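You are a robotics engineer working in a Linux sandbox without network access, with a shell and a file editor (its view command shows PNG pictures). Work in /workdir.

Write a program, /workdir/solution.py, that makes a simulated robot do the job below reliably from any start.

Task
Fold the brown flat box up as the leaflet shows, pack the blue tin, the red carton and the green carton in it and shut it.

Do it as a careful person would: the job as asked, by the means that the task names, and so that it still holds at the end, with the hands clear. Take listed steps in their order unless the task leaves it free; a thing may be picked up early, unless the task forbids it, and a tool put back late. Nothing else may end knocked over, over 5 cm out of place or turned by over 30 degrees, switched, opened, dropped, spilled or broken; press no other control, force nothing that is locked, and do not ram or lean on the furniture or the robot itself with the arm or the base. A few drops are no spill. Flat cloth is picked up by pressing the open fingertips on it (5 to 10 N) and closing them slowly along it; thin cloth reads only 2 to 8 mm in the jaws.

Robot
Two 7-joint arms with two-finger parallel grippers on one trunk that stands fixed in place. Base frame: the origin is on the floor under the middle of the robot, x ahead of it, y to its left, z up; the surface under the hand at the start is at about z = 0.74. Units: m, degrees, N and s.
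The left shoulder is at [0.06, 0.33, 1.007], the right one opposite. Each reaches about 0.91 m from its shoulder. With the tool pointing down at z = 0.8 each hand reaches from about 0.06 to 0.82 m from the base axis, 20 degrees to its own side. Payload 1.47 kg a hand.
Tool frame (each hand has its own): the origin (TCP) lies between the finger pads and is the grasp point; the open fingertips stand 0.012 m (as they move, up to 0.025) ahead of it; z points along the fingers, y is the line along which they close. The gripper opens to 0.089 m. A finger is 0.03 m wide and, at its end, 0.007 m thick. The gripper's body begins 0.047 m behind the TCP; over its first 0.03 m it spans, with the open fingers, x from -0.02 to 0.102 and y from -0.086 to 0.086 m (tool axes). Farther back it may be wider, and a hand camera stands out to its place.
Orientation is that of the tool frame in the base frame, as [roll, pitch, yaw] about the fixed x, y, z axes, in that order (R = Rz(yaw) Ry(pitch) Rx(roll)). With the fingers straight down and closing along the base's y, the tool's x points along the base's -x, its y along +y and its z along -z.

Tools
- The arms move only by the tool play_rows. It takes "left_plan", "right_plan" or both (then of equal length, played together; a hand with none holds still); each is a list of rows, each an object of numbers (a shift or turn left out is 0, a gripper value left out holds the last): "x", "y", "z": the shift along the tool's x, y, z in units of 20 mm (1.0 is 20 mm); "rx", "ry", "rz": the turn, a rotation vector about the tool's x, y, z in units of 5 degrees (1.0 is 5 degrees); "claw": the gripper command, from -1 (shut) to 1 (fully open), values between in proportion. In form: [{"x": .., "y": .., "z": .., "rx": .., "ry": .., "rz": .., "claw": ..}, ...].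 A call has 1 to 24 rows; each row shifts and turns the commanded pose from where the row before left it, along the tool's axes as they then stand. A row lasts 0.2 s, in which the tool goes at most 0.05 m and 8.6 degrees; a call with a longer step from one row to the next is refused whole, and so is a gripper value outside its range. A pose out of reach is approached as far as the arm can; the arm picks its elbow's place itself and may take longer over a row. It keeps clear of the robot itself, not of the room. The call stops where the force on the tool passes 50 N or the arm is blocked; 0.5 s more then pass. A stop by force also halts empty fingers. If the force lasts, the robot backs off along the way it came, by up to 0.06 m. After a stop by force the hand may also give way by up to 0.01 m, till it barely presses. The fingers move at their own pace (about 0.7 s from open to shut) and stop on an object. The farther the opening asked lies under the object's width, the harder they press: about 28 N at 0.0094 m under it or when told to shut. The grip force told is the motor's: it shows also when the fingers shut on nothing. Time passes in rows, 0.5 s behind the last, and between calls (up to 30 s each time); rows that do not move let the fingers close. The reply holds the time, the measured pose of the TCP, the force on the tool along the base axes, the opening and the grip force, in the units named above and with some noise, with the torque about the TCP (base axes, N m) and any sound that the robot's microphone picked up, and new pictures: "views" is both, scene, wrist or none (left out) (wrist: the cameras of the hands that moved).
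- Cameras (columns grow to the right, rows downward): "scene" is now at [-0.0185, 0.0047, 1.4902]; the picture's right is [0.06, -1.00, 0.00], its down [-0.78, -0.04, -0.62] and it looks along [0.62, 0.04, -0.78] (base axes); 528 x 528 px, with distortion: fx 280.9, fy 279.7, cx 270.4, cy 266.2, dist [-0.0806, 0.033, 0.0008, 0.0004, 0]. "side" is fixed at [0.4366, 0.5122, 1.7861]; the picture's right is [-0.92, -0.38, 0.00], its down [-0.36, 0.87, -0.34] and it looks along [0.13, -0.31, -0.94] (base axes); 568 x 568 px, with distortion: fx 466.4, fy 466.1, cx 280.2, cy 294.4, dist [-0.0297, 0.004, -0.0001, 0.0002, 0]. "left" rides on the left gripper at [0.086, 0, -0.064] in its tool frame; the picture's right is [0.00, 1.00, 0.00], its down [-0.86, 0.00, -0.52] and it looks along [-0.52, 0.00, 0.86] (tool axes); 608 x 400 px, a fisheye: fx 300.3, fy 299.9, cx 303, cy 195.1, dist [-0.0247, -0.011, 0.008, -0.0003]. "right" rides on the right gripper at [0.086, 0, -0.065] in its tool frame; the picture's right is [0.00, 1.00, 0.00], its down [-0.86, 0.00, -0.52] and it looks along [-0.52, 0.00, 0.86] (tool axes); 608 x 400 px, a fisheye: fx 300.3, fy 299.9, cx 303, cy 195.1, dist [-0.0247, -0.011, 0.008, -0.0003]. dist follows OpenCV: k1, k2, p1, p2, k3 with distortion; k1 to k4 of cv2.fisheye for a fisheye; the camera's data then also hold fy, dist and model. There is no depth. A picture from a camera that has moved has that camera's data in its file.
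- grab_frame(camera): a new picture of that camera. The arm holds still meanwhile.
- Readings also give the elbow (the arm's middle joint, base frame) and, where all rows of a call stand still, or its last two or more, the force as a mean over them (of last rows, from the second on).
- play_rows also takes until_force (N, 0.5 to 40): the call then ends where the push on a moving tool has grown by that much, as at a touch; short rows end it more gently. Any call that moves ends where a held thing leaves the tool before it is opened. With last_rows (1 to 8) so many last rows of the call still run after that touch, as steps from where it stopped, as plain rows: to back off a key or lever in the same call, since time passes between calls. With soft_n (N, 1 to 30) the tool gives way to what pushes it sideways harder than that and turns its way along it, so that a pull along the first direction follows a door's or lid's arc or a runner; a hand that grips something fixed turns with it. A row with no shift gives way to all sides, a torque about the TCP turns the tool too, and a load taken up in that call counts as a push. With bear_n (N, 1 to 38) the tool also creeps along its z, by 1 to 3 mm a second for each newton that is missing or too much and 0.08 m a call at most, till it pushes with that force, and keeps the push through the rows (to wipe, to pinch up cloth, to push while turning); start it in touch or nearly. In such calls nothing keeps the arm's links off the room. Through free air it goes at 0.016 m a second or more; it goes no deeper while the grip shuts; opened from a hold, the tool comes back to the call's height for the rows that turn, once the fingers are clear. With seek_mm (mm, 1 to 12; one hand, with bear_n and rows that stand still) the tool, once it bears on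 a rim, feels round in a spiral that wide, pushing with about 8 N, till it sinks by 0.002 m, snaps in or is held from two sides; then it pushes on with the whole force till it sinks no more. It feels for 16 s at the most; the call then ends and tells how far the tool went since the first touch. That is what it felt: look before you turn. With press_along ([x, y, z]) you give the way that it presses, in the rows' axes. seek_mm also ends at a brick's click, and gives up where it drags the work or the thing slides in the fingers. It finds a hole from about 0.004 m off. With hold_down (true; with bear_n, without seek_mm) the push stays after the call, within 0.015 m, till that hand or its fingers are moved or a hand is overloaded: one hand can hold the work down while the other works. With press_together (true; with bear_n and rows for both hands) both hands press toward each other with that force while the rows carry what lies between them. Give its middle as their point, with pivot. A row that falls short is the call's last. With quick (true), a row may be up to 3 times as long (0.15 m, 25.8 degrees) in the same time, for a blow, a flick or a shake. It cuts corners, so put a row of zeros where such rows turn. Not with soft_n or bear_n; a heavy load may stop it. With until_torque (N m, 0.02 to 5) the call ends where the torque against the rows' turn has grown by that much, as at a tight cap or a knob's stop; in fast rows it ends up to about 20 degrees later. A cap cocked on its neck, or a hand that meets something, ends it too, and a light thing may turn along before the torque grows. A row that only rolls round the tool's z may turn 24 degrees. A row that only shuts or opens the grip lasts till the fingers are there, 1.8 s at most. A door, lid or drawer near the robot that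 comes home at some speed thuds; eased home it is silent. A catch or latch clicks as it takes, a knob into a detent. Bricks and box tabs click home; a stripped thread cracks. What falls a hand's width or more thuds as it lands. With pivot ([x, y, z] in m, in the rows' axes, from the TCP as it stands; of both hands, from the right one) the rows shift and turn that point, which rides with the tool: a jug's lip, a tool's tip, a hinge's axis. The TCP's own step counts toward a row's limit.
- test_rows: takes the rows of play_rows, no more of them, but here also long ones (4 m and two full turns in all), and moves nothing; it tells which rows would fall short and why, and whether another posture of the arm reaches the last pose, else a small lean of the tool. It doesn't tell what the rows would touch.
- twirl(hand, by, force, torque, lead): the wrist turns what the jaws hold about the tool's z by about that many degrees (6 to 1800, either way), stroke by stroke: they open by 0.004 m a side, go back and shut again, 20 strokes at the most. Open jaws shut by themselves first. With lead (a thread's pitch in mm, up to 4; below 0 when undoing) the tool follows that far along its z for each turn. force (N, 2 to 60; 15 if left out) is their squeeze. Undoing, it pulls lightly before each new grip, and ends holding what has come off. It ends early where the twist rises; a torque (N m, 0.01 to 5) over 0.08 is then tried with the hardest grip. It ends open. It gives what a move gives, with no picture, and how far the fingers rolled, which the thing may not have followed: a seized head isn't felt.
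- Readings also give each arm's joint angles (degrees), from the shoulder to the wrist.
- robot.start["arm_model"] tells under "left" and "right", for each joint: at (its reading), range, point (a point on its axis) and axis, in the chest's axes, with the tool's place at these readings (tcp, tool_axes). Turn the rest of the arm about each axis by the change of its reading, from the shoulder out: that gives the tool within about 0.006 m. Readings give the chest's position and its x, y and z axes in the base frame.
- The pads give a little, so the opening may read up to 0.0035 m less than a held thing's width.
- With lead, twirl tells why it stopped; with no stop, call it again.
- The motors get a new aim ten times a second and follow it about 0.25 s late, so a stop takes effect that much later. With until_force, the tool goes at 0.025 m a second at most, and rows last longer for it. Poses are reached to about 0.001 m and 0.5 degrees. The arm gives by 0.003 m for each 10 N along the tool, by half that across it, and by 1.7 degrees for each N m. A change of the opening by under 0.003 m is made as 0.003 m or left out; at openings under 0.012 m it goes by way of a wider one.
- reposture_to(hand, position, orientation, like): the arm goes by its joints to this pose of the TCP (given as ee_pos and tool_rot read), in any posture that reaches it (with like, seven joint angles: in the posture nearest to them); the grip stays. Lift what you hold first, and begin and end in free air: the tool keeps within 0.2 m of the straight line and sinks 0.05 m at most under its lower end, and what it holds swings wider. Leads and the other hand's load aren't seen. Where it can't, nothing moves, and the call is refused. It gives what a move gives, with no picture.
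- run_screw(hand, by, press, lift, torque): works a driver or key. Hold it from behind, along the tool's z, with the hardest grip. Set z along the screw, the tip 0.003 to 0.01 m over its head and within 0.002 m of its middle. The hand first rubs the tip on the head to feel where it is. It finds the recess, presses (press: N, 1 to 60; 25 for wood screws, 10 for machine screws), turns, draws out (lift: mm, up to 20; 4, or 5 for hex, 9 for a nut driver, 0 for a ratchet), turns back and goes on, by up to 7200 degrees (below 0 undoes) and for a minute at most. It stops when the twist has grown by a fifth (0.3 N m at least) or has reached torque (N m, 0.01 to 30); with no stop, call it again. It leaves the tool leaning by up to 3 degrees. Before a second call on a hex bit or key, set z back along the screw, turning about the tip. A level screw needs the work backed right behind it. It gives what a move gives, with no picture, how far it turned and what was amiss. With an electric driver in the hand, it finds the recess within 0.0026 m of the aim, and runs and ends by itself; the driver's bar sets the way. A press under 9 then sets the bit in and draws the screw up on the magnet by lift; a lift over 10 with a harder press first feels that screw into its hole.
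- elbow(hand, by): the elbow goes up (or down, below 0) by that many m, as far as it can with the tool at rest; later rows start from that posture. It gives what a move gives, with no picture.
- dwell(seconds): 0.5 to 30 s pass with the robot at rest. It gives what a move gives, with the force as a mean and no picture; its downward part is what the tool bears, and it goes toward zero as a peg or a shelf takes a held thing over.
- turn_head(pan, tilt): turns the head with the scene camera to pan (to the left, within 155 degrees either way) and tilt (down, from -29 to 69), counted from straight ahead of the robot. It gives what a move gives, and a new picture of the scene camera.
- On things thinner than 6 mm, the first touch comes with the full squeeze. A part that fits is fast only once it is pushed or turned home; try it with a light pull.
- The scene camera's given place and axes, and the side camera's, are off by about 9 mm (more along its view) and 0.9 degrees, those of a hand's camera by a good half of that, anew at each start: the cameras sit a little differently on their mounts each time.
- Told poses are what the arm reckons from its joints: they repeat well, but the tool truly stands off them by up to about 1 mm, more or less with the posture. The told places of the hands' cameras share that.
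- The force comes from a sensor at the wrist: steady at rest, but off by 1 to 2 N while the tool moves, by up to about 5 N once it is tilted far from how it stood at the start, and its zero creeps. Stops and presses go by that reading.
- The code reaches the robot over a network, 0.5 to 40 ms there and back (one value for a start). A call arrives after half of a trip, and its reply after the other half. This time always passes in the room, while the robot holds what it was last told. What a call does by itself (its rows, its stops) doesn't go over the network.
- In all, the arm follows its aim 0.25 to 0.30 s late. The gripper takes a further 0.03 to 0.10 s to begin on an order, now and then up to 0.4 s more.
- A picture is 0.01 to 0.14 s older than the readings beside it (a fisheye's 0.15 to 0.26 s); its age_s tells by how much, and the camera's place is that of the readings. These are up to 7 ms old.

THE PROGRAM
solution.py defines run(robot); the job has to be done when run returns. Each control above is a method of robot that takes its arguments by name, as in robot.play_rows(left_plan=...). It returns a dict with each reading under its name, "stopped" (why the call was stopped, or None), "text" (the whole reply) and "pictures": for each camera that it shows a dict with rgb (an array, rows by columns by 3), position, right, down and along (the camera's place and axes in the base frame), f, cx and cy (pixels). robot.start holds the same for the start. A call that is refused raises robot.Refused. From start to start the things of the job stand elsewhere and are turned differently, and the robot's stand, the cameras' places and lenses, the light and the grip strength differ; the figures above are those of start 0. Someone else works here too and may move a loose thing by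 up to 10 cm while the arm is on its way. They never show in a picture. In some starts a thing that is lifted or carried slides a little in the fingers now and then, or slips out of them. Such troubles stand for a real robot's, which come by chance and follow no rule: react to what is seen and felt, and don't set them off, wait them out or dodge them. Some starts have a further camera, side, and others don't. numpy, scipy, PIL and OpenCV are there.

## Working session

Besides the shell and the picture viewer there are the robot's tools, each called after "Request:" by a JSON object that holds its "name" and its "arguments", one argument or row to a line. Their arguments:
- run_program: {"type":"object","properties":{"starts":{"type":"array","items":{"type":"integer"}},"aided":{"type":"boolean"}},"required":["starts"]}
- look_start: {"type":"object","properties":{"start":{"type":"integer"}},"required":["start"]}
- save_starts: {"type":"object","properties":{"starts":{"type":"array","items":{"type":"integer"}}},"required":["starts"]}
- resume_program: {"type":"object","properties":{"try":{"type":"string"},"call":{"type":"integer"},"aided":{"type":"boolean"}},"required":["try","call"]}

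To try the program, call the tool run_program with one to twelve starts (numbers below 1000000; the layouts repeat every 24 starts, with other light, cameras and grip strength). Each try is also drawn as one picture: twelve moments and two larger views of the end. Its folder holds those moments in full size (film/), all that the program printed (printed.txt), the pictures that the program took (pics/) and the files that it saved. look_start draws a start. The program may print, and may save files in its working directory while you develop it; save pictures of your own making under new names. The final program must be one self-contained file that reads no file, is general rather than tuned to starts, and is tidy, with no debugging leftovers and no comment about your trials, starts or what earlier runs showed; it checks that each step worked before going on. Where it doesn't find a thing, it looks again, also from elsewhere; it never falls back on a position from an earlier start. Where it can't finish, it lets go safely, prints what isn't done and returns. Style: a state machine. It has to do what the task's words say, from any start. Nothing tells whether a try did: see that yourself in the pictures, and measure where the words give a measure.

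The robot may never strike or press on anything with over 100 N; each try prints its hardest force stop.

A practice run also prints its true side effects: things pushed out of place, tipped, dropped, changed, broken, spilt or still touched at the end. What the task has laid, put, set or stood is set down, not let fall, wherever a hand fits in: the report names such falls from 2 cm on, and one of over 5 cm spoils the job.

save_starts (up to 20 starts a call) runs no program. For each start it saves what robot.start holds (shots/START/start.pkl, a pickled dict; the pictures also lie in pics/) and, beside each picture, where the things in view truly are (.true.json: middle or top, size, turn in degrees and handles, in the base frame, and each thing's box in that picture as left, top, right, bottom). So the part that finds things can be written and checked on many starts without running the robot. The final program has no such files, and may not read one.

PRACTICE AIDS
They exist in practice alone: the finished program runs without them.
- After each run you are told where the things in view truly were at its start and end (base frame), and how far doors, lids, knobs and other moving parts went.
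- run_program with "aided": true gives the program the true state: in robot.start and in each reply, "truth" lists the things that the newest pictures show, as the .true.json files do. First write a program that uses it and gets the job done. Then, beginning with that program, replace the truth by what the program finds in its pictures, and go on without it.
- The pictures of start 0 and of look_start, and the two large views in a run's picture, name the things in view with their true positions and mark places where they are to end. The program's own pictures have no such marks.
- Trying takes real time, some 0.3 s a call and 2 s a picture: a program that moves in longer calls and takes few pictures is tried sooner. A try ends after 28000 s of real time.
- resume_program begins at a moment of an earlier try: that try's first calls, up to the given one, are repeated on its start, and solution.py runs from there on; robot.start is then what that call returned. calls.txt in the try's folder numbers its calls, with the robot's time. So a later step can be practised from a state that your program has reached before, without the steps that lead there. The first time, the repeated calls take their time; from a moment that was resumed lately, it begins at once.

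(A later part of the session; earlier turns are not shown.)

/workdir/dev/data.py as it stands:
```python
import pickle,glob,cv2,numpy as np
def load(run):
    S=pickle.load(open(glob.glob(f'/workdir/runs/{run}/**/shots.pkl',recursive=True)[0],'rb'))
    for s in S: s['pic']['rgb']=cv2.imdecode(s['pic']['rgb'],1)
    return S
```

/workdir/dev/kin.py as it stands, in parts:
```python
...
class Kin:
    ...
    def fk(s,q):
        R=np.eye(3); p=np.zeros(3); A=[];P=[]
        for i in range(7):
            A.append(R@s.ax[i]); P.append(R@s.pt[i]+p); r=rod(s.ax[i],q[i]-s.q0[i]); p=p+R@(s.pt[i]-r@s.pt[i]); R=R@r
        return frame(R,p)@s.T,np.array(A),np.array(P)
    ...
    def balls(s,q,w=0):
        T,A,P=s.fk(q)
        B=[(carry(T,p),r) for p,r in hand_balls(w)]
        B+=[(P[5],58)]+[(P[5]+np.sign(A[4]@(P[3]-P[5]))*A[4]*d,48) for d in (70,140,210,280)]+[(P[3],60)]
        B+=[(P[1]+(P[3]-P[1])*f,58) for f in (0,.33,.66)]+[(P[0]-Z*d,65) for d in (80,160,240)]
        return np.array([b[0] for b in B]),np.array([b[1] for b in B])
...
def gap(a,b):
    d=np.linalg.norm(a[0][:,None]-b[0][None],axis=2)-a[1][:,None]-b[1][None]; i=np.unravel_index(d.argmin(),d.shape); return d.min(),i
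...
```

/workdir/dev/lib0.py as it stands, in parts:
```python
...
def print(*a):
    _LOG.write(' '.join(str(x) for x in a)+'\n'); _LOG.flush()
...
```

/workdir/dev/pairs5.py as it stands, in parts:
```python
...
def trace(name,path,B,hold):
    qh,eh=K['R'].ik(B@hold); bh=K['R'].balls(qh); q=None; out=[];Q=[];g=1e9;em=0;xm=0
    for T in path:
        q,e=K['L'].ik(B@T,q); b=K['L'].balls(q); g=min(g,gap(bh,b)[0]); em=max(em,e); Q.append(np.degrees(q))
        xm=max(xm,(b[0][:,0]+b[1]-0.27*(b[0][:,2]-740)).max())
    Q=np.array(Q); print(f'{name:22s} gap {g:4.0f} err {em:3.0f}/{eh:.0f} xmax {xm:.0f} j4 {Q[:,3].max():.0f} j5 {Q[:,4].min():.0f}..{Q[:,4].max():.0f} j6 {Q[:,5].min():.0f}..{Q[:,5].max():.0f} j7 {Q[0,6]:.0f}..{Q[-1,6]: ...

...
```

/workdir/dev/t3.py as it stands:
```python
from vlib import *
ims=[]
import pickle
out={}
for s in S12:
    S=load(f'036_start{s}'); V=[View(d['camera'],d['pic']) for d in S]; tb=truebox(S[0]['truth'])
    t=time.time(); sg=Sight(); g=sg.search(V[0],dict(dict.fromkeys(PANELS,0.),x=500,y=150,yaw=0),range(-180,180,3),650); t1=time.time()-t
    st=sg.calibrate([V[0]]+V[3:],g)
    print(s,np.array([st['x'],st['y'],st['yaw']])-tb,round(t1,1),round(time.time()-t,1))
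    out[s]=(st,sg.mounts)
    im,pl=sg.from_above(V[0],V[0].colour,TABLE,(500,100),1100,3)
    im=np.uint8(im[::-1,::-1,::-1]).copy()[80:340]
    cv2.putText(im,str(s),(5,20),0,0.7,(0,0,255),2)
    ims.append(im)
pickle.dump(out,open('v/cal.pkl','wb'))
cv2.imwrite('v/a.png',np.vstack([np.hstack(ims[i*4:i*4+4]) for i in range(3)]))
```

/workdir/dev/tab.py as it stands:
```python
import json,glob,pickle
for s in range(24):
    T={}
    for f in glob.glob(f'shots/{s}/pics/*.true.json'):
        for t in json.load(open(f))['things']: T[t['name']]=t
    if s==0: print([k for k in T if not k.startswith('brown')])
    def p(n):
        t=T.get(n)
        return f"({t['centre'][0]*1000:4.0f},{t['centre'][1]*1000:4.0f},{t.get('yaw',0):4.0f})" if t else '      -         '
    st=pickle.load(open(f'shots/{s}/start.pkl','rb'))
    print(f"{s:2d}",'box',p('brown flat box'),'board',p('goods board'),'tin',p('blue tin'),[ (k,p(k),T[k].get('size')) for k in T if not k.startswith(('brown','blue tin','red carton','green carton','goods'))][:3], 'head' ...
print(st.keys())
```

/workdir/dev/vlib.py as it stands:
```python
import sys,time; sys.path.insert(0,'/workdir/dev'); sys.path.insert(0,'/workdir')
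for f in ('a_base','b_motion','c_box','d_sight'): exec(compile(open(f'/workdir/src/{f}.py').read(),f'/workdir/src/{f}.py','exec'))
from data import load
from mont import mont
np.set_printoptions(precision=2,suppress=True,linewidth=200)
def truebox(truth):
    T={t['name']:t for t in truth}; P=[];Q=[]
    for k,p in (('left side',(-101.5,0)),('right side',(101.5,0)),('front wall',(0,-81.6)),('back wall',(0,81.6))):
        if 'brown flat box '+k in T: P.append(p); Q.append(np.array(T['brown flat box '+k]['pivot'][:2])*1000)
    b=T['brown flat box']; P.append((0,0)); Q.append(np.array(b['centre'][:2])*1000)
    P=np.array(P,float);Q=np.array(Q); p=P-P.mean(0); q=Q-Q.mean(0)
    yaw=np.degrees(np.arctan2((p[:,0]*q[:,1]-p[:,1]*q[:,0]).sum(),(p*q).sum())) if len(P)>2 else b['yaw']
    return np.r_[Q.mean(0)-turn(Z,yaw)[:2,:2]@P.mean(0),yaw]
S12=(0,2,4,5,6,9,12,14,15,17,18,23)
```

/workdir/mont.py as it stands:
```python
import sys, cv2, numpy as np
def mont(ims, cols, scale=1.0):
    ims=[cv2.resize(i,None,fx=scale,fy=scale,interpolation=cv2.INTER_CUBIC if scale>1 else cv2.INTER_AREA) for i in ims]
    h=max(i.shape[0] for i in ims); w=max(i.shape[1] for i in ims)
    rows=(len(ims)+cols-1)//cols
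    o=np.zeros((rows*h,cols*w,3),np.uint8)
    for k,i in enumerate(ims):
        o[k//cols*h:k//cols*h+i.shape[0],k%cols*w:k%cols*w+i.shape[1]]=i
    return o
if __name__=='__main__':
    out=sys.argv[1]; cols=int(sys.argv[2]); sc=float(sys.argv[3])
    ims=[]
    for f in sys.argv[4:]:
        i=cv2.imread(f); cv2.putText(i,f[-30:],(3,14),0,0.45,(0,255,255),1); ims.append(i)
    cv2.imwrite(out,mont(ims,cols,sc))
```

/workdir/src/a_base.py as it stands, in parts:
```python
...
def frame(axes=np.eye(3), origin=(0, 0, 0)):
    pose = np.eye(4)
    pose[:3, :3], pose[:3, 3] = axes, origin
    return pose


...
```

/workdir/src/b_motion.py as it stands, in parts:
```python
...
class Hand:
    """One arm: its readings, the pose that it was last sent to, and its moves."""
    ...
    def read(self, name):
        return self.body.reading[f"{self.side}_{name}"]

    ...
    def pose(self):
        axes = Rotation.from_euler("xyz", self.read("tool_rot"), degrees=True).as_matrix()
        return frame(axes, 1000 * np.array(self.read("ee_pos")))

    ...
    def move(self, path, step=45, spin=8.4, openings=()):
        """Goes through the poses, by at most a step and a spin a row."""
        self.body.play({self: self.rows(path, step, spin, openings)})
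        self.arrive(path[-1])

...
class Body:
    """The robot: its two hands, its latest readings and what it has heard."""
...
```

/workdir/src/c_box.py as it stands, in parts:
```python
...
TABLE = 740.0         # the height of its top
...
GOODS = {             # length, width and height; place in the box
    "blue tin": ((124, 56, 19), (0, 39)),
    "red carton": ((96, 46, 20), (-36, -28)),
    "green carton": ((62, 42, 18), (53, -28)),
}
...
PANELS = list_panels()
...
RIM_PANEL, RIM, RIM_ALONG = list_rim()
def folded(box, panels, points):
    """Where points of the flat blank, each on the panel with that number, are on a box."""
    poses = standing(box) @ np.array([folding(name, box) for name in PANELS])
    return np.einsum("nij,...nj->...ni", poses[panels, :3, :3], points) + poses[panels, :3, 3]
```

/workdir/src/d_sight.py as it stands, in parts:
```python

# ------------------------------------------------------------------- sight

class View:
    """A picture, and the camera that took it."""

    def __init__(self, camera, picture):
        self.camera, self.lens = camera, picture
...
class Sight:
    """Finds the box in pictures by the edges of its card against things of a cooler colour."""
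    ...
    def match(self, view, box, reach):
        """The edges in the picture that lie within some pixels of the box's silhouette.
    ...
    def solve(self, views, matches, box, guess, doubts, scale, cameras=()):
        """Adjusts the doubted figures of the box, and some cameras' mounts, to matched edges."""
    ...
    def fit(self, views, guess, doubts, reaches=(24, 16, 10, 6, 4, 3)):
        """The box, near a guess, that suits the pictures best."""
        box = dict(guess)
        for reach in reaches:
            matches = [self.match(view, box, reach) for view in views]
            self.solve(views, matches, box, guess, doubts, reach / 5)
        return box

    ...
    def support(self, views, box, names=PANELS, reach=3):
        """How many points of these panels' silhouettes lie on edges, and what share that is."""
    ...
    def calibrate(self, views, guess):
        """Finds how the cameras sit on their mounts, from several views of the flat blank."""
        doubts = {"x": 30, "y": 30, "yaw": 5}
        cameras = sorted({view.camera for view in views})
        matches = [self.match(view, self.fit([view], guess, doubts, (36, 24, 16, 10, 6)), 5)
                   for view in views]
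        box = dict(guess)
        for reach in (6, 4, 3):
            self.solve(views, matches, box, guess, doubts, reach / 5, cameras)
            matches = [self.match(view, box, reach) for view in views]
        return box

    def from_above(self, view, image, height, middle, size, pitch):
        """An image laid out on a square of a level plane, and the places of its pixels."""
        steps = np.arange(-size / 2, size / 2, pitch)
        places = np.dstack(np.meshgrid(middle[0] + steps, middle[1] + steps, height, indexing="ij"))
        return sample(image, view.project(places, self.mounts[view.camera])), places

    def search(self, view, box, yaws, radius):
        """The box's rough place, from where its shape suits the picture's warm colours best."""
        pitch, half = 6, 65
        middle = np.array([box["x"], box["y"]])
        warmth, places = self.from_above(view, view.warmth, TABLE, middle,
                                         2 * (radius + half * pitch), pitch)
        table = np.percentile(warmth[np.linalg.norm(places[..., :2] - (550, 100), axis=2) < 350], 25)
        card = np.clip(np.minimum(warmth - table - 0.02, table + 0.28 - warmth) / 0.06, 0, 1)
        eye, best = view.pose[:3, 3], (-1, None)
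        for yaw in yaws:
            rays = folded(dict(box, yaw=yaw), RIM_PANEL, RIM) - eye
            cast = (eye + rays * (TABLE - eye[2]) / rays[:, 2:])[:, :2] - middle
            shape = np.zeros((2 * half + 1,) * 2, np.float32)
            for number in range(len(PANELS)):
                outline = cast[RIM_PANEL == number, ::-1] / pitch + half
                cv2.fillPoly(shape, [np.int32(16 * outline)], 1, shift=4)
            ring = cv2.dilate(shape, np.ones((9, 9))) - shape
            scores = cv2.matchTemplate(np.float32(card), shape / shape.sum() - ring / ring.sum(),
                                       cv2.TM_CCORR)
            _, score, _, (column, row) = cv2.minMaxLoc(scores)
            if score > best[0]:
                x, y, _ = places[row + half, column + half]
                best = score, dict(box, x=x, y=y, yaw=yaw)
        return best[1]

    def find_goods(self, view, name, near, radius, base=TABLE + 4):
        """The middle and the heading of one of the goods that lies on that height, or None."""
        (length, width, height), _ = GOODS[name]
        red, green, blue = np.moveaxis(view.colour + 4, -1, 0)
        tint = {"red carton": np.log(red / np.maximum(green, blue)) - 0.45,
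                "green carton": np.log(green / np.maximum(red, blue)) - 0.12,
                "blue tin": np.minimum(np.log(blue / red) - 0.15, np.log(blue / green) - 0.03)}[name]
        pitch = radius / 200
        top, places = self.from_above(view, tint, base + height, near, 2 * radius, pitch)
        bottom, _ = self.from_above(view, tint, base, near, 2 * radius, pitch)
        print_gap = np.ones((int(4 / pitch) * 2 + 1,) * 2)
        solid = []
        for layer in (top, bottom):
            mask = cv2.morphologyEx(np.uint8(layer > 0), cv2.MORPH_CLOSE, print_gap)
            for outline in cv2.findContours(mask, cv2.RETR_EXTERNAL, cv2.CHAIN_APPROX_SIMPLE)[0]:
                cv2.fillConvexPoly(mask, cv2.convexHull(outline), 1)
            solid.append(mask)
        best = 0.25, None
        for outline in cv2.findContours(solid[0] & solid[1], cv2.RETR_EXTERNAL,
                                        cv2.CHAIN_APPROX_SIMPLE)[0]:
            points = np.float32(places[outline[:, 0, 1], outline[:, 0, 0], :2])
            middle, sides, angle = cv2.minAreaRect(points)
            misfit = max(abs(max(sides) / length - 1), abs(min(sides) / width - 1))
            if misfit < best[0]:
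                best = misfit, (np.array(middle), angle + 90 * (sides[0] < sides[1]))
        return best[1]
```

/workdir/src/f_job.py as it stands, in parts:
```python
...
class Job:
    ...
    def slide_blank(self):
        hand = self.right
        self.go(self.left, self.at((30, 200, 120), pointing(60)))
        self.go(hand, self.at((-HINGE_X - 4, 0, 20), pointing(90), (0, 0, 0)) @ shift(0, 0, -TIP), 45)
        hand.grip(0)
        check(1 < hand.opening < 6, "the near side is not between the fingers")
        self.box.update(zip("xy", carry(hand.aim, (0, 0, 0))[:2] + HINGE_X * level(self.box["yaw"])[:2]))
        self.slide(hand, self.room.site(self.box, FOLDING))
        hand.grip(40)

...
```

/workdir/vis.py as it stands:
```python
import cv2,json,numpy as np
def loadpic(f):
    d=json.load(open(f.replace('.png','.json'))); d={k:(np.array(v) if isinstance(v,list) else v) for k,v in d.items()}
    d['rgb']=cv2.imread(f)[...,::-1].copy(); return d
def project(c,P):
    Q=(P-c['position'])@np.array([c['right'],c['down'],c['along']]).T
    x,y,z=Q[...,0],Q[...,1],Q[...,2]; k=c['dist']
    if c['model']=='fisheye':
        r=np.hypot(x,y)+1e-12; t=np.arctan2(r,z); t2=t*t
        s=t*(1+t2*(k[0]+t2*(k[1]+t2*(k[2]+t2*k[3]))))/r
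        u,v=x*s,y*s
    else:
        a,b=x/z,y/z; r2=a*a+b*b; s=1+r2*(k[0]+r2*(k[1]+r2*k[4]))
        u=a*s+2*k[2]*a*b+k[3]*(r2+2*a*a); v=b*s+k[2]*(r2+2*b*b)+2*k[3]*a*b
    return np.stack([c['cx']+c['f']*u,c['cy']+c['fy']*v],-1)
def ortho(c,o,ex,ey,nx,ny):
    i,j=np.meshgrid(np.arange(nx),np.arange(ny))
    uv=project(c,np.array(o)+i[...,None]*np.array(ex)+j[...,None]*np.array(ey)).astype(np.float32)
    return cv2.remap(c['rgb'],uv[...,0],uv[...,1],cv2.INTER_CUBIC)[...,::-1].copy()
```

View /workdir/v/a.png

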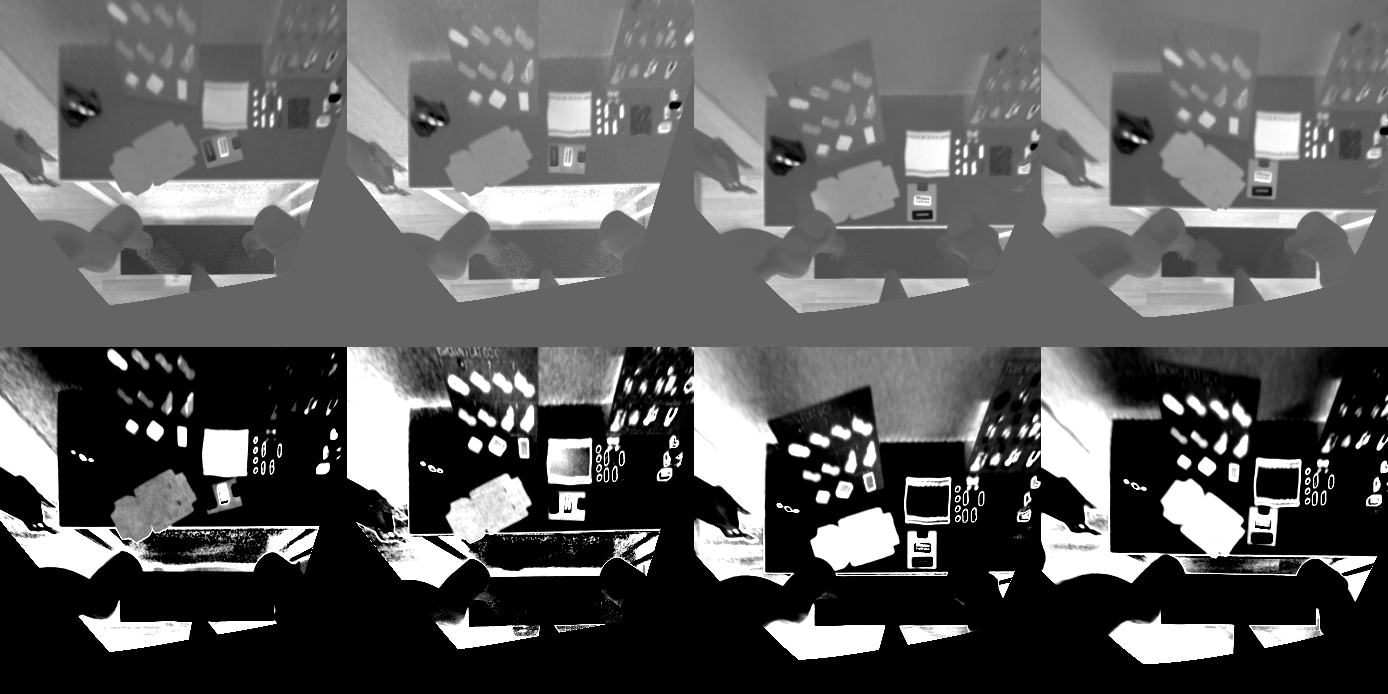

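```bash
cd /workdir && python3 - <<'E'
s=open('src/d_sight.py').read()
a=s.index('    def search(self'); b=s.index('    def find_goods')
s=s[:a]+'''    def search(self, view, box, yaws, radius):
        """The box, looked for as far around as that: by its shape in warm colours, then by edges."""
        pitch, half = 6, 65
        middle = np.array([box["x"], box["y"]])
        warmth, places = self.from_above(view, cv2.blur(view.warmth, (3, 3)), TABLE, middle,
                                         2 * (radius + half * pitch), pitch)
        table = np.percentile(warmth[np.linalg.norm(places[..., :2] - (550, 100), axis=2) < 350], 25)
        card = np.float32((warmth > table + 0.022) & (warmth < table + 0.2))
        eye, found = view.pose[:3, 3], []
        for yaw in yaws:
            rays = folded(dict(box, yaw=yaw), RIM_PANEL, RIM) - eye
            cast = (eye + rays * (TABLE - eye[2]) / rays[:, 2:])[:, :2] - middle
            shape = np.zeros((2 * half + 1,) * 2, np.float32)
            for number in range(len(PANELS)):
                outline = cast[RIM_PANEL == number, ::-1] / pitch + half
                cv2.fillPoly(shape, [np.int32(16 * outline)], 1, shift=4)
            ring = cv2.dilate(shape, np.ones((9, 9))) - shape
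            scores = cv2.matchTemplate(card, shape / shape.sum() - ring / ring.sum(), cv2.TM_CCORR)
            _, score, _, (column, row) = cv2.minMaxLoc(scores)
            x, y, _ = places[row + half, column + half]
            found.append((score, dict(box, x=x, y=y, yaw=yaw)))
        found.sort(key=lambda candidate: -candidate[0])
        boxes = [self.fit([view], guess, ROUGH, (8, 5, 3)) for _, guess in found[:10]]
        return max(boxes, key=lambda box: self.support([view], box)[0])

'''+s[b:]
s=s.replace('''        doubts = {"x": 30, "y": 30, "yaw": 5}
        cameras = sorted({view.camera for view in views})
        matches = [self.match(view, self.fit([view], guess, doubts, (36, 24, 16, 10, 6)), 5)''','''        cameras = sorted({view.camera for view in views})
        matches = [self.match(view, self.fit([view], guess, ROUGH, (36, 24, 16, 10, 6)), 5)''')
s=s.replace("self.solve(views, matches, box, guess, doubts, reach / 5, cameras)","self.solve(views, matches, box, guess, ROUGH, reach / 5, cameras)")
s=s.replace('''# ------------------------------------------------------------------- sight

''','''# ------------------------------------------------------------------- sight

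ROUGH = {"x": 30, "y": 30, "yaw": 5}      # how far the head camera may be wrong about the box


''')
open('src/d_sight.py','w').write(s)
E
cat > dev/t2.py <<'E'
from vlib import *
from vis import loadpic
import json
P=lambda s:np.array([s['x'],s['y'],s['yaw']])
B=dict(dict.fromkeys(PANELS,0.),x=500,y=150,yaw=0)
for s in range(24):
    v=View('scene',loadpic(f'/workdir/shots/{s}/pics/000_scene.png')); tb=truebox(json.load(open(f'/workdir/shots/{s}/pics/000_scene.true.json'))['things'])
    sg=Sight(); b=sg.search(v,B,range(-180,180,3),650)
    print(s,(P(b)-tb).round(),round(sg.support([v],b)[1],2),end=' ')
E
python3 dev/t3.py; python3 dev/t2.py
```

```text
0 [-0.76  0.77 -0.33] 0.5 0.9
2 [-0.5   0.45 -0.48] 0.5 0.9
4 [-1.04  0.5   0.54] 0.5 0.8
5 [-0.8   1.45  0.9 ] 0.5 0.8
6 [0.87 1.84 0.26] 0.5 0.9
9 [-0.24  1.2   0.24] 0.4 0.8
12 [0.7  0.37 0.1 ] 0.5 0.9
14 [-1.19 -0.2  -0.56] 0.5 0.9
15 [-0.33  0.65  0.03] 0.5 0.8
17 [ 0.36  1.17 -0.04] 0.5 0.9
18 [-0.54  0.04 -0.28] 0.5 0.9
23 [0.39 0.27 0.49] 0.5 0.9
0 [-10.   9.   1.] 0.79 1 [  3. -11.  -0.] 0.64 2 [38.  4.  0.] 0.52 3 [ 1. -0.  1.] 0.88 4 [2. 6. 0.] 0.86 5 [-4. 15. -0.] 0.75 6 [ 4. 12. -0.] 0.82 7 [ 7.  1. -0.] 0.81 8 [-8. -7.  0.] 0.84 9 [-3. 19. -1.] 0.78 10 [17.  4. -0.] 0.78 11 [ 8. 10. -0.] 0.53 12 [-15.  -8.   0.] 0.8 13 [14. 30. -0.] 0.52 14 [ 4. -2.  0.] 0.58 15 [-7. -2.  1.] 0.64 16 [20. 10.  1.] 0.45 17 [ 5. -6.  0.] 0.72 18 [24. -1. -1.] 0.61 19 [ 5. -4. -0.] 0.82 20 [  7. -11.  -2.] 0.64 21 [ 9. -1.  0.] 0.89 22 [-13.  13.  -0.] 0.72 23 [  1. -10.  -0.] 0.78 
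```

```bash
cd /workdir && python3 - <<'E'
import pickle,numpy as np
S=pickle.load(open('shots/16/start.pkl','rb'))
print(S.keys()); 
for s in ('left','right'): print(S['arm_model'][s])
E
sed -n 1,40p runs/025_start16/calls.txt | cut -c1-200 | head -5; ls runs runs/036_start0; cat runs/036_start0/*/log.txt 2>/dev/null | head -20; cat vis.py mont.py
```

```text
dict_keys(['stopped', 'text', 'time', 'left_ee_pos', 'left_tool_rot', 'left_contact_force', 'left_torque', 'left_grip_width', 'left_gripper_force', 'left_joint angles', 'left_elbow', 'right_ee_pos', 'right_tool_rot', 'right_contact_force', 'right_torque', 'right_grip_width', 'right_gripper_force', 'right_joint angles', 'right_elbow', 'chest position', 'chest axes', 'head pan, tilt', 'pictures', 'arm_model'])
{'at': [38.31, -20.74, -15.99, 125.56, -5.79, 74.5, -155.19], 'range': [[-175.0, 175.0], [-116.0, 118.0], [-175.0, 175.0], [-3.0, 181.0], [-175.0, 175.0], [-95.0, 178.0], [-175.0, 175.0]], 'point': [[0.06, 0.33, 0.0], [0.06, 0.33, 0.0], [-0.0214, 0.3943, 0.274], [0.0246, 0.3764, 0.2919], [0.346, 0.2361, 0.2748], [0.346, 0.2361, 0.2748], [0.415, 0.2041, 0.1778]], 'axis': [[0.0, 0.0, -1.0], [0.6199, 0.7847, 0.0], [0.278, -0.2196, -0.9352], [0.3937, 0.914, -0.0976], [-0.8744, 0.4051, 0.2669], [0.4203, 0.9074, -0.0004], [-0.0002, 0.0005, 1.0]], 'slides': [False, False, False, False, False, False, False], 'tcp': [0.415, 0.2041, 0.028], 'tool_axes': [[-1.0, 0.0008, -0.0002], [0.0008, 1.0, -0.0005], [0.0002, -0.0005, -1.0]]}
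{'at': [42.3, -8.38, -13.53, 117.39, -2.1, 70.66, -150.4], 'range': [[-175.0, 175.0], [-116.0, 118.0], [-175.0, 175.0], [-3.0, 181.0], [-175.0, 175.0], [-95.0, 178.0], [-175.0, 175.0]], 'point': [[0.06, -0.33, 0.0], [0.06, -0.33, 0.0], [0.0284, -0.3587, 0.2899], [0.074, -0.3338, 0.2973], [0.3788, -0.1639, 0.2576], [0.3788, -0.1639, 0.2576], [0.445, -0.1263, 0.1607]], 'axis': [[0.0, 0.0, 1.0], [-0.6731, 0.7396, 0.0], [-0.1077, -0.098, 0.9893], [-0.4833, 0.8748, 0.0341], [0.821, 0.4664, -0.3294], [-0.4941, 0.8694, -0.0006], [0.0019, 0.0004, -1.0]], 'slides': [False, False, False, False, False, False, False], 'tcp': [0.4453, -0.1263, 0.0109], 'tool_axes': [[-1.0, -0.0002, -0.0019], [-0.0002, 1.0, 0.0004], [0.0019, 0.0004, -1.0]]}
1 5.6 s play_rows
2 7.2 s play_rows
3 8.4 s play_rows
4 9.3 s play_rows
5 10.1 s play_rows
runs:
003_start17
004_start16
005_start16
006_start16
007_start16
008_start16
008_start17
009_start16
009_start17
010_start16
011_start16
012_start16
013_start16
014_start16
015_start16
016_start16
017_start16
018_start16
019_start16
020_start16
021_start16
022_start16
023_start16
024_start16
025_start16
026_start16
027_start16
028_start16
029_start16
030_start16
031_start16
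032_start16
033_start16
034_start16
035_start16
036_start0
036_start12
036_start14
036_start15
036_start17
036_start18
036_start2
036_start23
036_start4
036_start5
036_start6
036_start9

runs/036_start0:
calls.txt
film
film.png
log.txt
pics
printed.txt
shots.pkl
solution.py
import cv2,json,numpy as np
def loadpic(f):
    d=json.load(open(f.replace('.png','.json'))); d={k:(np.array(v) if isinstance(v,list) else v) for k,v in d.items()}
    d['rgb']=cv2.imread(f)[...,::-1].copy(); return d
def project(c,P):
    Q=(P-c['position'])@np.array([c['right'],c['down'],c['along']]).T
    x,y,z=Q[...,0],Q[...,1],Q[...,2]; k=c['dist']
    if c['model']=='fisheye':
        r=np.hypot(x,y)+1e-12; t=np.arctan2(r,z); t2=t*t
        s=t*(1+t2*(k[0]+t2*(k[1]+t2*(k[2]+t2*k[3]))))/r
        u,v=x*s,y*s
    else:
        a,b=x/z,y/z; r2=a*a+b*b; s=1+r2*(k[0]+r2*(k[1]+r2*k[4]))
        u=a*s+2*k[2]*a*b+k[3]*(r2+2*a*a); v=b*s+k[2]*(r2+2*b*b)+2*k[3]*a*b
    return np.stack([c['cx']+c['f']*u,c['cy']+c['fy']*v],-1)
def ortho(c,o,ex,ey,nx,ny):
    i,j=np.meshgrid(np.arange(nx),np.arange(ny))
    uv=project(c,np.array(o)+i[...,None]*np.array(ex)+j[...,None]*np.array(ey)).astype(np.float32)
    return cv2.remap(c['rgb'],uv[...,0],uv[...,1],cv2.INTER_CUBIC)[...,::-1].copy()
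import sys, cv2, numpy as np
def mont(ims, cols, scale=1.0):
    ims=[cv2.resize(i,None,fx=scale,fy=scale,interpolation=cv2.INTER_CUBIC if scale>1 else cv2.INTER_AREA) for i in ims]
    h=max(i.shape[0] for i in ims); w=max(i.shape[1] for i in ims)
    rows=(len(ims)+cols-1)//cols
    o=np.zeros((rows*h,cols*w,3),np.uint8)
    for k,i in enumerate(ims):
        o[k//cols*h:k//cols*h+i.shape[0],k%cols*w:k%cols*w+i.shape[1]]=i
    return o
if __name__=='__main__':
    out=sys.argv[1]; cols=int(sys.argv[2]); sc=float(sys.argv[3])
    ims=[]
    for f in sys.argv[4:]:
        i=cv2.imread(f); cv2.putText(i,f[-30:],(3,14),0,0.45,(0,255,255),1); ims.append(i)
    cv2.imwrite(out,mont(ims,cols,sc))
```

```bash
cd /workdir && python3 - <<'E'
import json,glob
for s in (16,):
    T={}
    for f in glob.glob(f'shots/{s}/pics/*.true.json'):
        for t in json.load(open(f))['things']: T[t['name']]=t
    for k,t in T.items(): print(k,{a:b for a,b in t.items() if a not in('name','box')})
E
python3 dev/tab.py | cut -c1-200
```

```text
brown flat box {'centre': [0.449, 0.211, 0.741], 'size': [0.203, 0.163, 0.003], 'yaw': 0.0, 'tilt': 0, 'foot_top_z': [0.74, 0.743]}
blue tin {'centre': [0.43, -0.228, 0.755], 'size': [0.124, 0.056, 0.019], 'yaw': -11.0, 'tilt': 0, 'foot_top_z': [0.746, 0.765]}
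brown flat box inside {'top': [0.449, 0.213, 0.743], 'size': [0.176, 0.126], 'yaw': 0.0}
red carton {'centre': [0.449, -0.146, 0.756], 'size': [0.096, 0.046, 0.02], 'yaw': -16.0, 'tilt': 0, 'foot_top_z': [0.746, 0.766]}
green carton {'centre': [0.467, -0.07, 0.755], 'size': [0.062, 0.042, 0.018], 'yaw': -16.0, 'tilt': 0, 'foot_top_z': [0.746, 0.764]}
goods board {'centre': [0.448, -0.152, 0.743], 'size': [0.17, 0.22, 0.006], 'yaw': -13.0, 'tilt': 0, 'foot_top_z': [0.74, 0.746]}
brown flat box left side {'centre': [0.323, 0.211, 0.741], 'moves': 'turns', 'axis': [0.0, 1.0, 0.0], 'pivot': [0.347, 0.211, 0.741], 'now': 0.0, 'shut_open': [90.0, 0.0]}
brown flat box front wall {'centre': [0.449, 0.105, 0.741], 'moves': 'turns', 'axis': [-1.0, 0.0, 0.0], 'pivot': [0.449, 0.129, 0.741], 'now': -0.0, 'shut_open': [90.0, 0.0]}
brown flat box back wall {'centre': [0.449, 0.317, 0.741], 'moves': 'turns', 'axis': [1.0, 0.0, 0.0], 'pivot': [0.449, 0.293, 0.741], 'now': -0.0, 'shut_open': [90.0, 0.0]}
brown flat box wall top {'centre': [0.449, 0.078, 0.741], 'moves': 'turns', 'axis': [-1.0, 0.0, 0.0], 'pivot': [0.449, 0.081, 0.741], 'now': -0.0, 'shut_open': [90.0, 0.0]}
brown flat box left front ear {'centre': [0.323, 0.104, 0.741], 'handles': [[0.333, 0.081, 0.741]], 'moves': 'turns', 'axis': [-1.0, 0.0, 0.0], 'pivot': [0.323, 0.133, 0.741], 'now': -0.0, 'shut_open': [90.0, 0.0]}
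brown flat box left back ear {'centre': [0.324, 0.316, 0.741], 'handles': [[0.333, 0.337, 0.741]], 'moves': 'turns', 'axis': [1.0, 0.0, 0.0], 'pivot': [0.323, 0.289, 0.741], 'now': 0.0, 'shut_open': [90.0, 0.0]}
brown flat box inner wall {'centre': [0.449, 0.051, 0.741], 'handles': [[0.449, 0.035, 0.741]], 'moves': 'turns', 'axis': [-1.0, 0.0, 0.0], 'pivot': [0.449, 0.075, 0.741], 'now': 0.0, 'shut_open': [90.0, 0.0]}
brown flat box right side {'centre': [0.575, 0.211, 0.741], 'moves': 'turns', 'axis': [0.0, -1.0, 0.0], 'pivot': [0.55, 0.211, 0.741], 'now': 0.0, 'shut_open': [90.0, 0.0]}
brown flat box right front ear {'centre': [0.574, 0.103, 0.741], 'handles': [[0.57, 0.081, 0.741]], 'moves': 'turns', 'axis': [-1.0, 0.0, 0.0], 'pivot': [0.575, 0.133, 0.741], 'now': -0.0, 'shut_open': [90.0, 0.0]}
brown flat box right back ear {'centre': [0.574, 0.316, 0.741], 'handles': [[0.57, 0.337, 0.741]], 'moves': 'turns', 'axis': [1.0, 0.0, 0.0], 'pivot': [0.575, 0.289, 0.741], 'now': 0.0, 'shut_open': [90.0, 0.0]}
['blue tin', 'red carton', 'green carton', 'goods board']
 0 box ( 608, 269,  26) board ( 587,-144, 177) tin ( 591, -67, 179) [] head [3.2, 51.4]
 1 box ( 471, 168,  -6) board ( 381,-135, -71) tin ( 307,-160, -69) [] head [7.6, 56.1]
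 2 box ( 583, 199,  29) board ( 604,-146,-165) tin ( 584, -70,-163) [] head [0.8, 53.9]
 3 box ( 454, 130,   4) board ( 443,-213, -13) tin ( 425,-289, -11) [('thumb nut', '( 595,-392,  90)', [0.025, 0.025, 0.017])] head [-10.3, 58.8]
 4 box ( 396, 151,  17) board ( 317,-182, -91) tin ( 239,-181, -89) [('box leaflet', '( 709, 263, -71)', [0.42, 0.193, 0.265])] head [1.3, 62.0]
 5 box ( 475,  50,  38) board ( 461,-263,  -6) tin ( 453,-340,  -4) [('thumb nut', '( 595,-442,  90)', [0.025, 0.025, 0.017])] head [-11.8, 58.2]
 6 box ( 378, 166, -34) board ( 333,-135, -91) tin ( 255,-134, -89) [('yellow towel', '( 609,-218,   0)', None), ('thumb nut', '( 495,-392,  90)', [0.025, 0.025, 0.017])] head [12.2, 68.8]
 7 box ( 390, 242,  17) board ( 386, -94, -89) tin ( 308, -95, -87) [] head [10.4, 60.0]
 8 box ( 407, 108,   3) board ( 383,-237,-100) tin ( 306,-224, -98) [('yellow towel', '( 659,-318,   0)', None), ('thumb nut', '( 545,-492,  90)', [0.025, 0.025, 0.017])] head [0.0, 68.8]
 9 box ( 358, 163, -20) board ( 331,-183,-108) tin ( 256,-159,-106) [] head [6.1, 68.3]
10 box ( 420, 204,  -5) board ( 419,-131, 180) tin ( 419, -53,-178) [('thumb nut', '( 545,-342,  90)', [0.025, 0.025, 0.017])] head [7.6, 53.7]
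11 box ( 470, 171,  34) board ( 404,-196, 178) tin ( 407,-118, 180) [('thumb nut', '( 595,-442,  90)', [0.025, 0.025, 0.017])] head [-5.7, 55.0]
12 box ( 351, 159,  -5) board ( 335,-147, -75) tin ( 260,-167, -73) [('yellow towel', '( 609,-218,   0)', None), ('thumb nut', '( 495,-392,  90)', [0.025, 0.025, 0.017])] head [-0.7, 63.6]
13 box ( 542, 232,  10) board ( 437, -90,  94) tin ( 514, -85,  96) [('yellow towel', '( 709,-168,   0)', None)] head [10.7, 57.1]
14 box ( 398, 168,  14) board ( 329,-174,-100) tin ( 252,-161, -98) [('box leaflet', '( 707, 157,-106)', [0.42, 0.193, 0.265])] head [-10.6, 54.5]
15 box ( 404,  93,   4) board       -          tin ( 358,-326,  -1) [] head [-12.1, 61.0]
16 box ( 449, 211,   0) board ( 448,-152, -13) tin ( 430,-228, -11) [] head [0.7, 57.3]
17 box ( 425, 197,   0) board ( 334,-128, -81) tin ( 257,-141, -79) [('box leaflet', '( 691, 187, -99)', [0.42, 0.193, 0.265])] head [6.5, 62.3]
18 box ( 457, 169, -37) board ( 450,-131, -93) tin ( 372,-126, -91) [] head [0.3, 68.8]
19 box ( 440, 173,  33) board ( 388,-115,-102) tin ( 312, -99,-100) [('thumb nut', '( 603,-342,  90)', [0.025, 0.025, 0.017]), ('yellow towel', '( 659,-168,   0)', None)] head [10.7, 59.5]
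20 box ( 476, 165,  16) board ( 427,-165, -88) tin ( 349,-168, -86) [] head [11.6, 54.2]
21 box ( 442, 202, -20) board ( 377,-185, -86) tin ( 300,-191, -84) [('thumb nut', '( 603,-392,  90)', [0.025, 0.025, 0.017]), ('yellow towel', '( 659,-219,   0)', None)] head [5.9, 57.8]
22 box ( 435, 167, -16) board ( 382,-182,  98) tin ( 459,-171, 100) [] head [-4.8, 65.2]
23 box ( 379, 110, -16) board ( 376,-206,  -7) tin ( 366,-283,  -5) [] head [-12.2, 57.5]
dict_keys(['stopped', 'text', 'time', 'left_ee_pos', 'left_tool_rot', 'left_contact_force', 'left_torque', 'left_grip_width', 'left_gripper_force', 'left_joint angles', 'left_elbow', 'right_ee_pos', '
```

```bash
cd /workdir && cat > dev/dry.py <<'E'
"""Kinematic dry run of the job's steps: joint limits, arm gap, swept volume."""
import sys,time,pickle; sys.path.insert(0,'/workdir/dev')
import kin
from kin import Kin,gap,hand_balls
import os
for f in ('a_base','b_motion','c_box','d_sight','e_site','f_job','g_run'):
    if os.path.exists(f'/workdir/src/{f}.py'): exec(compile(open(f'/workdir/src/{f}.py').read(),f'/workdir/src/{f}.py','exec'))
np.set_printoptions(precision=0,suppress=True,linewidth=200)
S=kin.S
def rotvec(R):
    v=np.array([R[2,1]-R[1,2],R[0,2]-R[2,0],R[1,0]-R[0,1]])/2; s=np.linalg.norm(v); c=(np.trace(R)-1)/2
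    return v*(np.arctan2(s,c)/s if s>1e-9 else 1)
def cross(a,b): return np.stack([a[...,1]*b[...,2]-a[...,2]*b[...,1],a[...,2]*b[...,0]-a[...,0]*b[...,2],a[...,0]*b[...,1]-a[...,1]*b[...,0]],-1)
def step_ik(k,T,q,its=12):
    e0=None; lo,hi=k.rng[:,0]+.02,k.rng[:,1]-.02
    for it in range(its):
        F,A,P=k.fk(q); e=np.r_[(T[:3,3]-F[:3,3])/300,rotvec(T[:3,:3]@F[:3,:3].T)]
        if e0 is None: e0=P[3]; q0=q.copy()
        if np.linalg.norm(e)<1e-3 and it>0: break
        J=np.r_[cross(A,F[:3,3]-P).T/300,A.T]; Je=np.zeros((3,7)); Je[:,:3]=cross(A[:3],P[3]-P[:3]).T/300
        near=np.clip((lo+.15-q),0,None)-np.clip(q-(hi-.15),0,None); w=(near!=0)*0.3
        M=np.r_[J,.03*Je,.012*np.eye(7),np.diag(w)*.2]; r=np.r_[e,.03*(e0-P[3])/300,.012*(q0-q),.2*w*near]
        d=np.linalg.lstsq(M,r,rcond=None)[0]; q=np.clip(q+d*min(1,.35/np.abs(d).max()),lo,hi)
    return q,np.linalg.norm(e)*300
class Fake:
    class Refused(Exception): pass
    def __init__(s,start=S):
        s.start=dict(start); s.k={h:Kin(S,h) for h in('left','right')}
        s.q={h:np.radians(start[h+'_joint angles']) for h in s.k}; s.T={h:s.k[h].fk(s.q[h])[0] for h in s.k}; s.w={h:89 for h in s.k}
        s.start.update(s.reply()); s.t=0; s.reset(); s.balls={h:s.k[h].balls(s.q[h],89) for h in s.k}
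    def reset(s): s.rec=dict(gap=(1e9,),err=(0,),lim=(1e9,),jump=(0,),pts=[],rows=0,calls=0,t0=getattr(s,'t',0))
    def reply(s):
        r=dict(stopped=None,text='')
        for h in s.k:
            r.update({h+'_ee_pos':s.T[h][:3,3]/1000,h+'_tool_rot':Rotation.from_matrix(s.T[h][:3,:3]).as_euler('xyz',degrees=True),h+'_contact_force':[0,0,0],h+'_grip_width':s.w[h]/1000,h+'_joint angles':np.degrees(s.q[h])})
        return r
    def note(s,h,err,dq):
        k=s.k[h]; q=s.q[h]; R=s.rec
        m=np.degrees(np.minimum(q-k.rng[:,0],k.rng[:,1]-q)); R['lim']=min(R['lim'],(round(m.min()),h[0],int(m.argmin())+1,R['calls']))
        R['err']=max(R['err'],(round(err),h[0],R['calls'])); R['jump']=max(R['jump'],(round(np.degrees(abs(dq).max())),h[0],int(abs(dq).argmax())+1,R['calls']))
        s.balls[h]=k.balls(q,s.w[h]); g,i=gap(s.balls['left'],s.balls['right']); R['gap']=min(R['gap'],(round(g),int(i[0]),int(i[1]),R['calls']))
        R['pts'].append((h,s.T[h],s.w[h],*s.balls[h]))
    def play_rows(s,left_plan=None,right_plan=None,**o):
        plans={h:p for h,p in(('left',left_plan),('right',right_plan)) if p}; s.rec['calls']+=1; s.t+=.6
        for i in range(len(next(iter(plans.values())))):
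            s.t+=.2
            for h,p in plans.items():
                r=p[i]; g=lambda *k:np.array([r.get(a,0) for a in k])
                assert np.linalg.norm(g('x','y','z'))*20<=50.01 and np.linalg.norm(g('rx','ry','rz'))*5<=8.61,r
                if 'claw' in r: s.w[h]=(r['claw']+1)*89/2; s.t+=.5
                s.T[h]=s.T[h]@frame(Rotation.from_rotvec(np.radians(5*g('rx','ry','rz'))).as_matrix(),20*g('x','y','z'))
                q=s.q[h]; s.q[h],err=step_ik(s.k[h],s.T[h],q); s.note(h,err,s.q[h]-q)
        return s.reply()
    def dwell(s,seconds): s.t+=seconds; return s.reply()
    def turn_head(s,**k): return s.reply()
    def reposture_to(s,hand,position,orientation,like):
        s.T[hand]=frame(Rotation.from_euler('xyz',orientation,degrees=True).as_matrix(),1000*np.array(position))
        s.q[hand],err=step_ik(s.k[hand],s.T[hand],np.radians(like),60); s.note(hand,err,np.zeros(7)); return s.reply()
def check(*a): pass
def feel(self,goal,force,step=3): self.move([goal]); return force<10
Hand.feel=feel
Body.views=lambda self,*c:[None for _ in c]
Sight.locate=lambda self,v,guess,doubts:dict(guess)
Sight.support=lambda self,*a,**k:(100,1)
Sight.calibrate=lambda self,v,guess:dict(guess)
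def dry(blank,sites=None,goods=None,first=0,last=99,start=S,room=None,out=print):
    fake=Fake(start); job=Job(fake)
    Sight.search=lambda self,v,b,y,r:dict(b,x=blank[0],y=blank[1],yaw=blank[2])
    goods=goods or {n:(np.array([430.,-150-80*i]),0) for i,n in enumerate(GOODS)}
    Sight.find_goods=lambda self,v,name,near,radius,**k:(np.array(near),0) if radius==150 else goods[name]
    class R:
        def __init__(s,*a): s.goods=dict(goods)
        def site(s,box,kind):
            if room: p=room.site(box,kind); out('  site',np.array(list(p.values()))); return p
            return dict(zip(('x','y','yaw'),sites[kind is LIDDING]))
    globals()['Room'],keep=R,globals().get('Room'); res={}
    for i,(name,step,*args) in enumerate(STEPS):
        if i>last: break
        if 0<i<first: continue
        if i==first and first>11: job.box.update({n:90 for n in PANELS if 'side' in n or 'ear' in n or 'front' in n or n in('wall top','inner wall')})
        if i==first and first==3: job.box['near side']=78
        fake.reset(); step(job,*args); r=fake.rec; r['box']=dict(job.box); res[i]=r
        out(f"{i:2d} {name[:26]:26s} t{fake.t-r['t0']:3.0f} gap{r['gap']} lim{r['lim']} err{r['err']} jump{r['jump']}")
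    globals()['Room']=keep
    return res
if 'FOLDING' not in globals(): FOLDING,LIDDING=object(),object()
if __name__=='__main__':
    t=time.time(); dry((449,211,0),((440,210,4),(440,105,4))); print(time.time()-t)
E
OMP_NUM_THREADS=1 python3 dev/dry.py
```

```text
 0 find the flat box          t 21 gap(25, 1, 6, 4) lim(3, 'l', 7, 2) err(0, 'r', 5) jump(12, 'r', 1, 2)
 1 fold the near side         t 35 gap(25, 15, 11, 15) lim(53, 'l', 4, 1) err(0, 'r', 15) jump(7, 'r', 7, 15)
 2 slide the blank into free  t 12 gap(28, 15, 11, 1) lim(47, 'l', 4, 2) err(0, 'r', 6) jump(7, 'l', 7, 2)
 3 fold the far side          t 52 gap(18, 6, 5, 14) lim(9, 'l', 7, 17) err(0, 'r', 4) jump(7, 'r', 7, 1)
 4 fold the far back ear      t 12 gap(100, 4, 4, 2) lim(50, 'l', 4, 2) err(0, 'l', 3) jump(12, 'l', 7, 1)
 5 fold the near back ear     t 14 gap(66, 0, 1, 2) lim(6, 'l', 4, 1) err(0, 'l', 3) jump(13, 'l', 1, 1)
 6 fold the far front ear     t 20 gap(81, 6, 1, 7) lim(17, 'l', 4, 3) err(0, 'r', 8) jump(20, 'l', 1, 3)
 7 fold the near front ear    t 13 gap(102, 1, 4, 2) lim(40, 'r', 7, 1) err(0, 'r', 3) jump(11, 'r', 4, 1)
 8 raise the front wall       t 21 gap(116, 6, 4, 8) lim(38, 'r', 7, 8) err(0, 'r', 10) jump(8, 'r', 6, 1)
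 9 bend the inner wall        t 18 gap(14, 12, 11, 4) lim(53, 'r', 4, 1) err(0, 'r', 7) jump(16, 'r', 7, 1)
10 roll the front wall over   t 51 gap(16, 2, 8, 20) lim(22, 'l', 4, 20) err(0, 'r', 30) jump(14, 'r', 7, 1)
11 slide the tray             t  6 gap(18, 2, 9, 1) lim(22, 'l', 4, 1) err(0, 'r', 3) jump(11, 'l', 5, 1)
12 raise the back wall        t 41 gap(121, 0, 5, 11) lim(32, 'l', 4, 2) err(0, 'l', 14) jump(10, 'l', 7, 13)
13 bend the near wing         t 21 gap(83, 9, 11, 4) lim(10, 'l', 4, 4) err(0, 'l', 8) jump(12, 'l', 7, 4)
14 bend the far wing          t 26 gap(79, 9, 11, 5) lim(24, 'l', 7, 2) err(0, 'l', 9) jump(7, 'l', 7, 9)
15 fold the flap              t 21 gap(80, 11, 10, 4) lim(42, 'l', 4, 4) err(0, 'l', 8) jump(13, 'l', 7, 4)
16 fold the far wing          t 19 gap(171, 1, 11, 1) lim(45, 'l', 4, 2) err(0, 'l', 4) jump(7, 'l', 7, 4)
17 fold the near wing         t 19 gap(171, 1, 11, 1) lim(9, 'l', 4, 1) err(0, 'l', 4) jump(9, 'l', 6, 4)
18 pack the blue tin          t 17 gap(135, 8, 10, 11) lim(40, 'r', 4, 4) err(0, 'r', 11) jump(10, 'r', 4, 8)
19 pack the red carton        t 15 gap(135, 8, 10, 1) lim(34, 'r', 4, 3) err(0, 'r', 10) jump(10, 'r', 4, 2)
20 pack the green carton      t 15 gap(202, 1, 5, 10) lim(31, 'r', 4, 4) err(0, 'r', 10) jump(9, 'r', 4, 7)
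21 shut the lid               t 59 gap(81, 3, 0, 20) lim(33, 'l', 4, 12) err(0, 'r', 24) jump(9, 'r', 7, 18)
1.532526969909668
```

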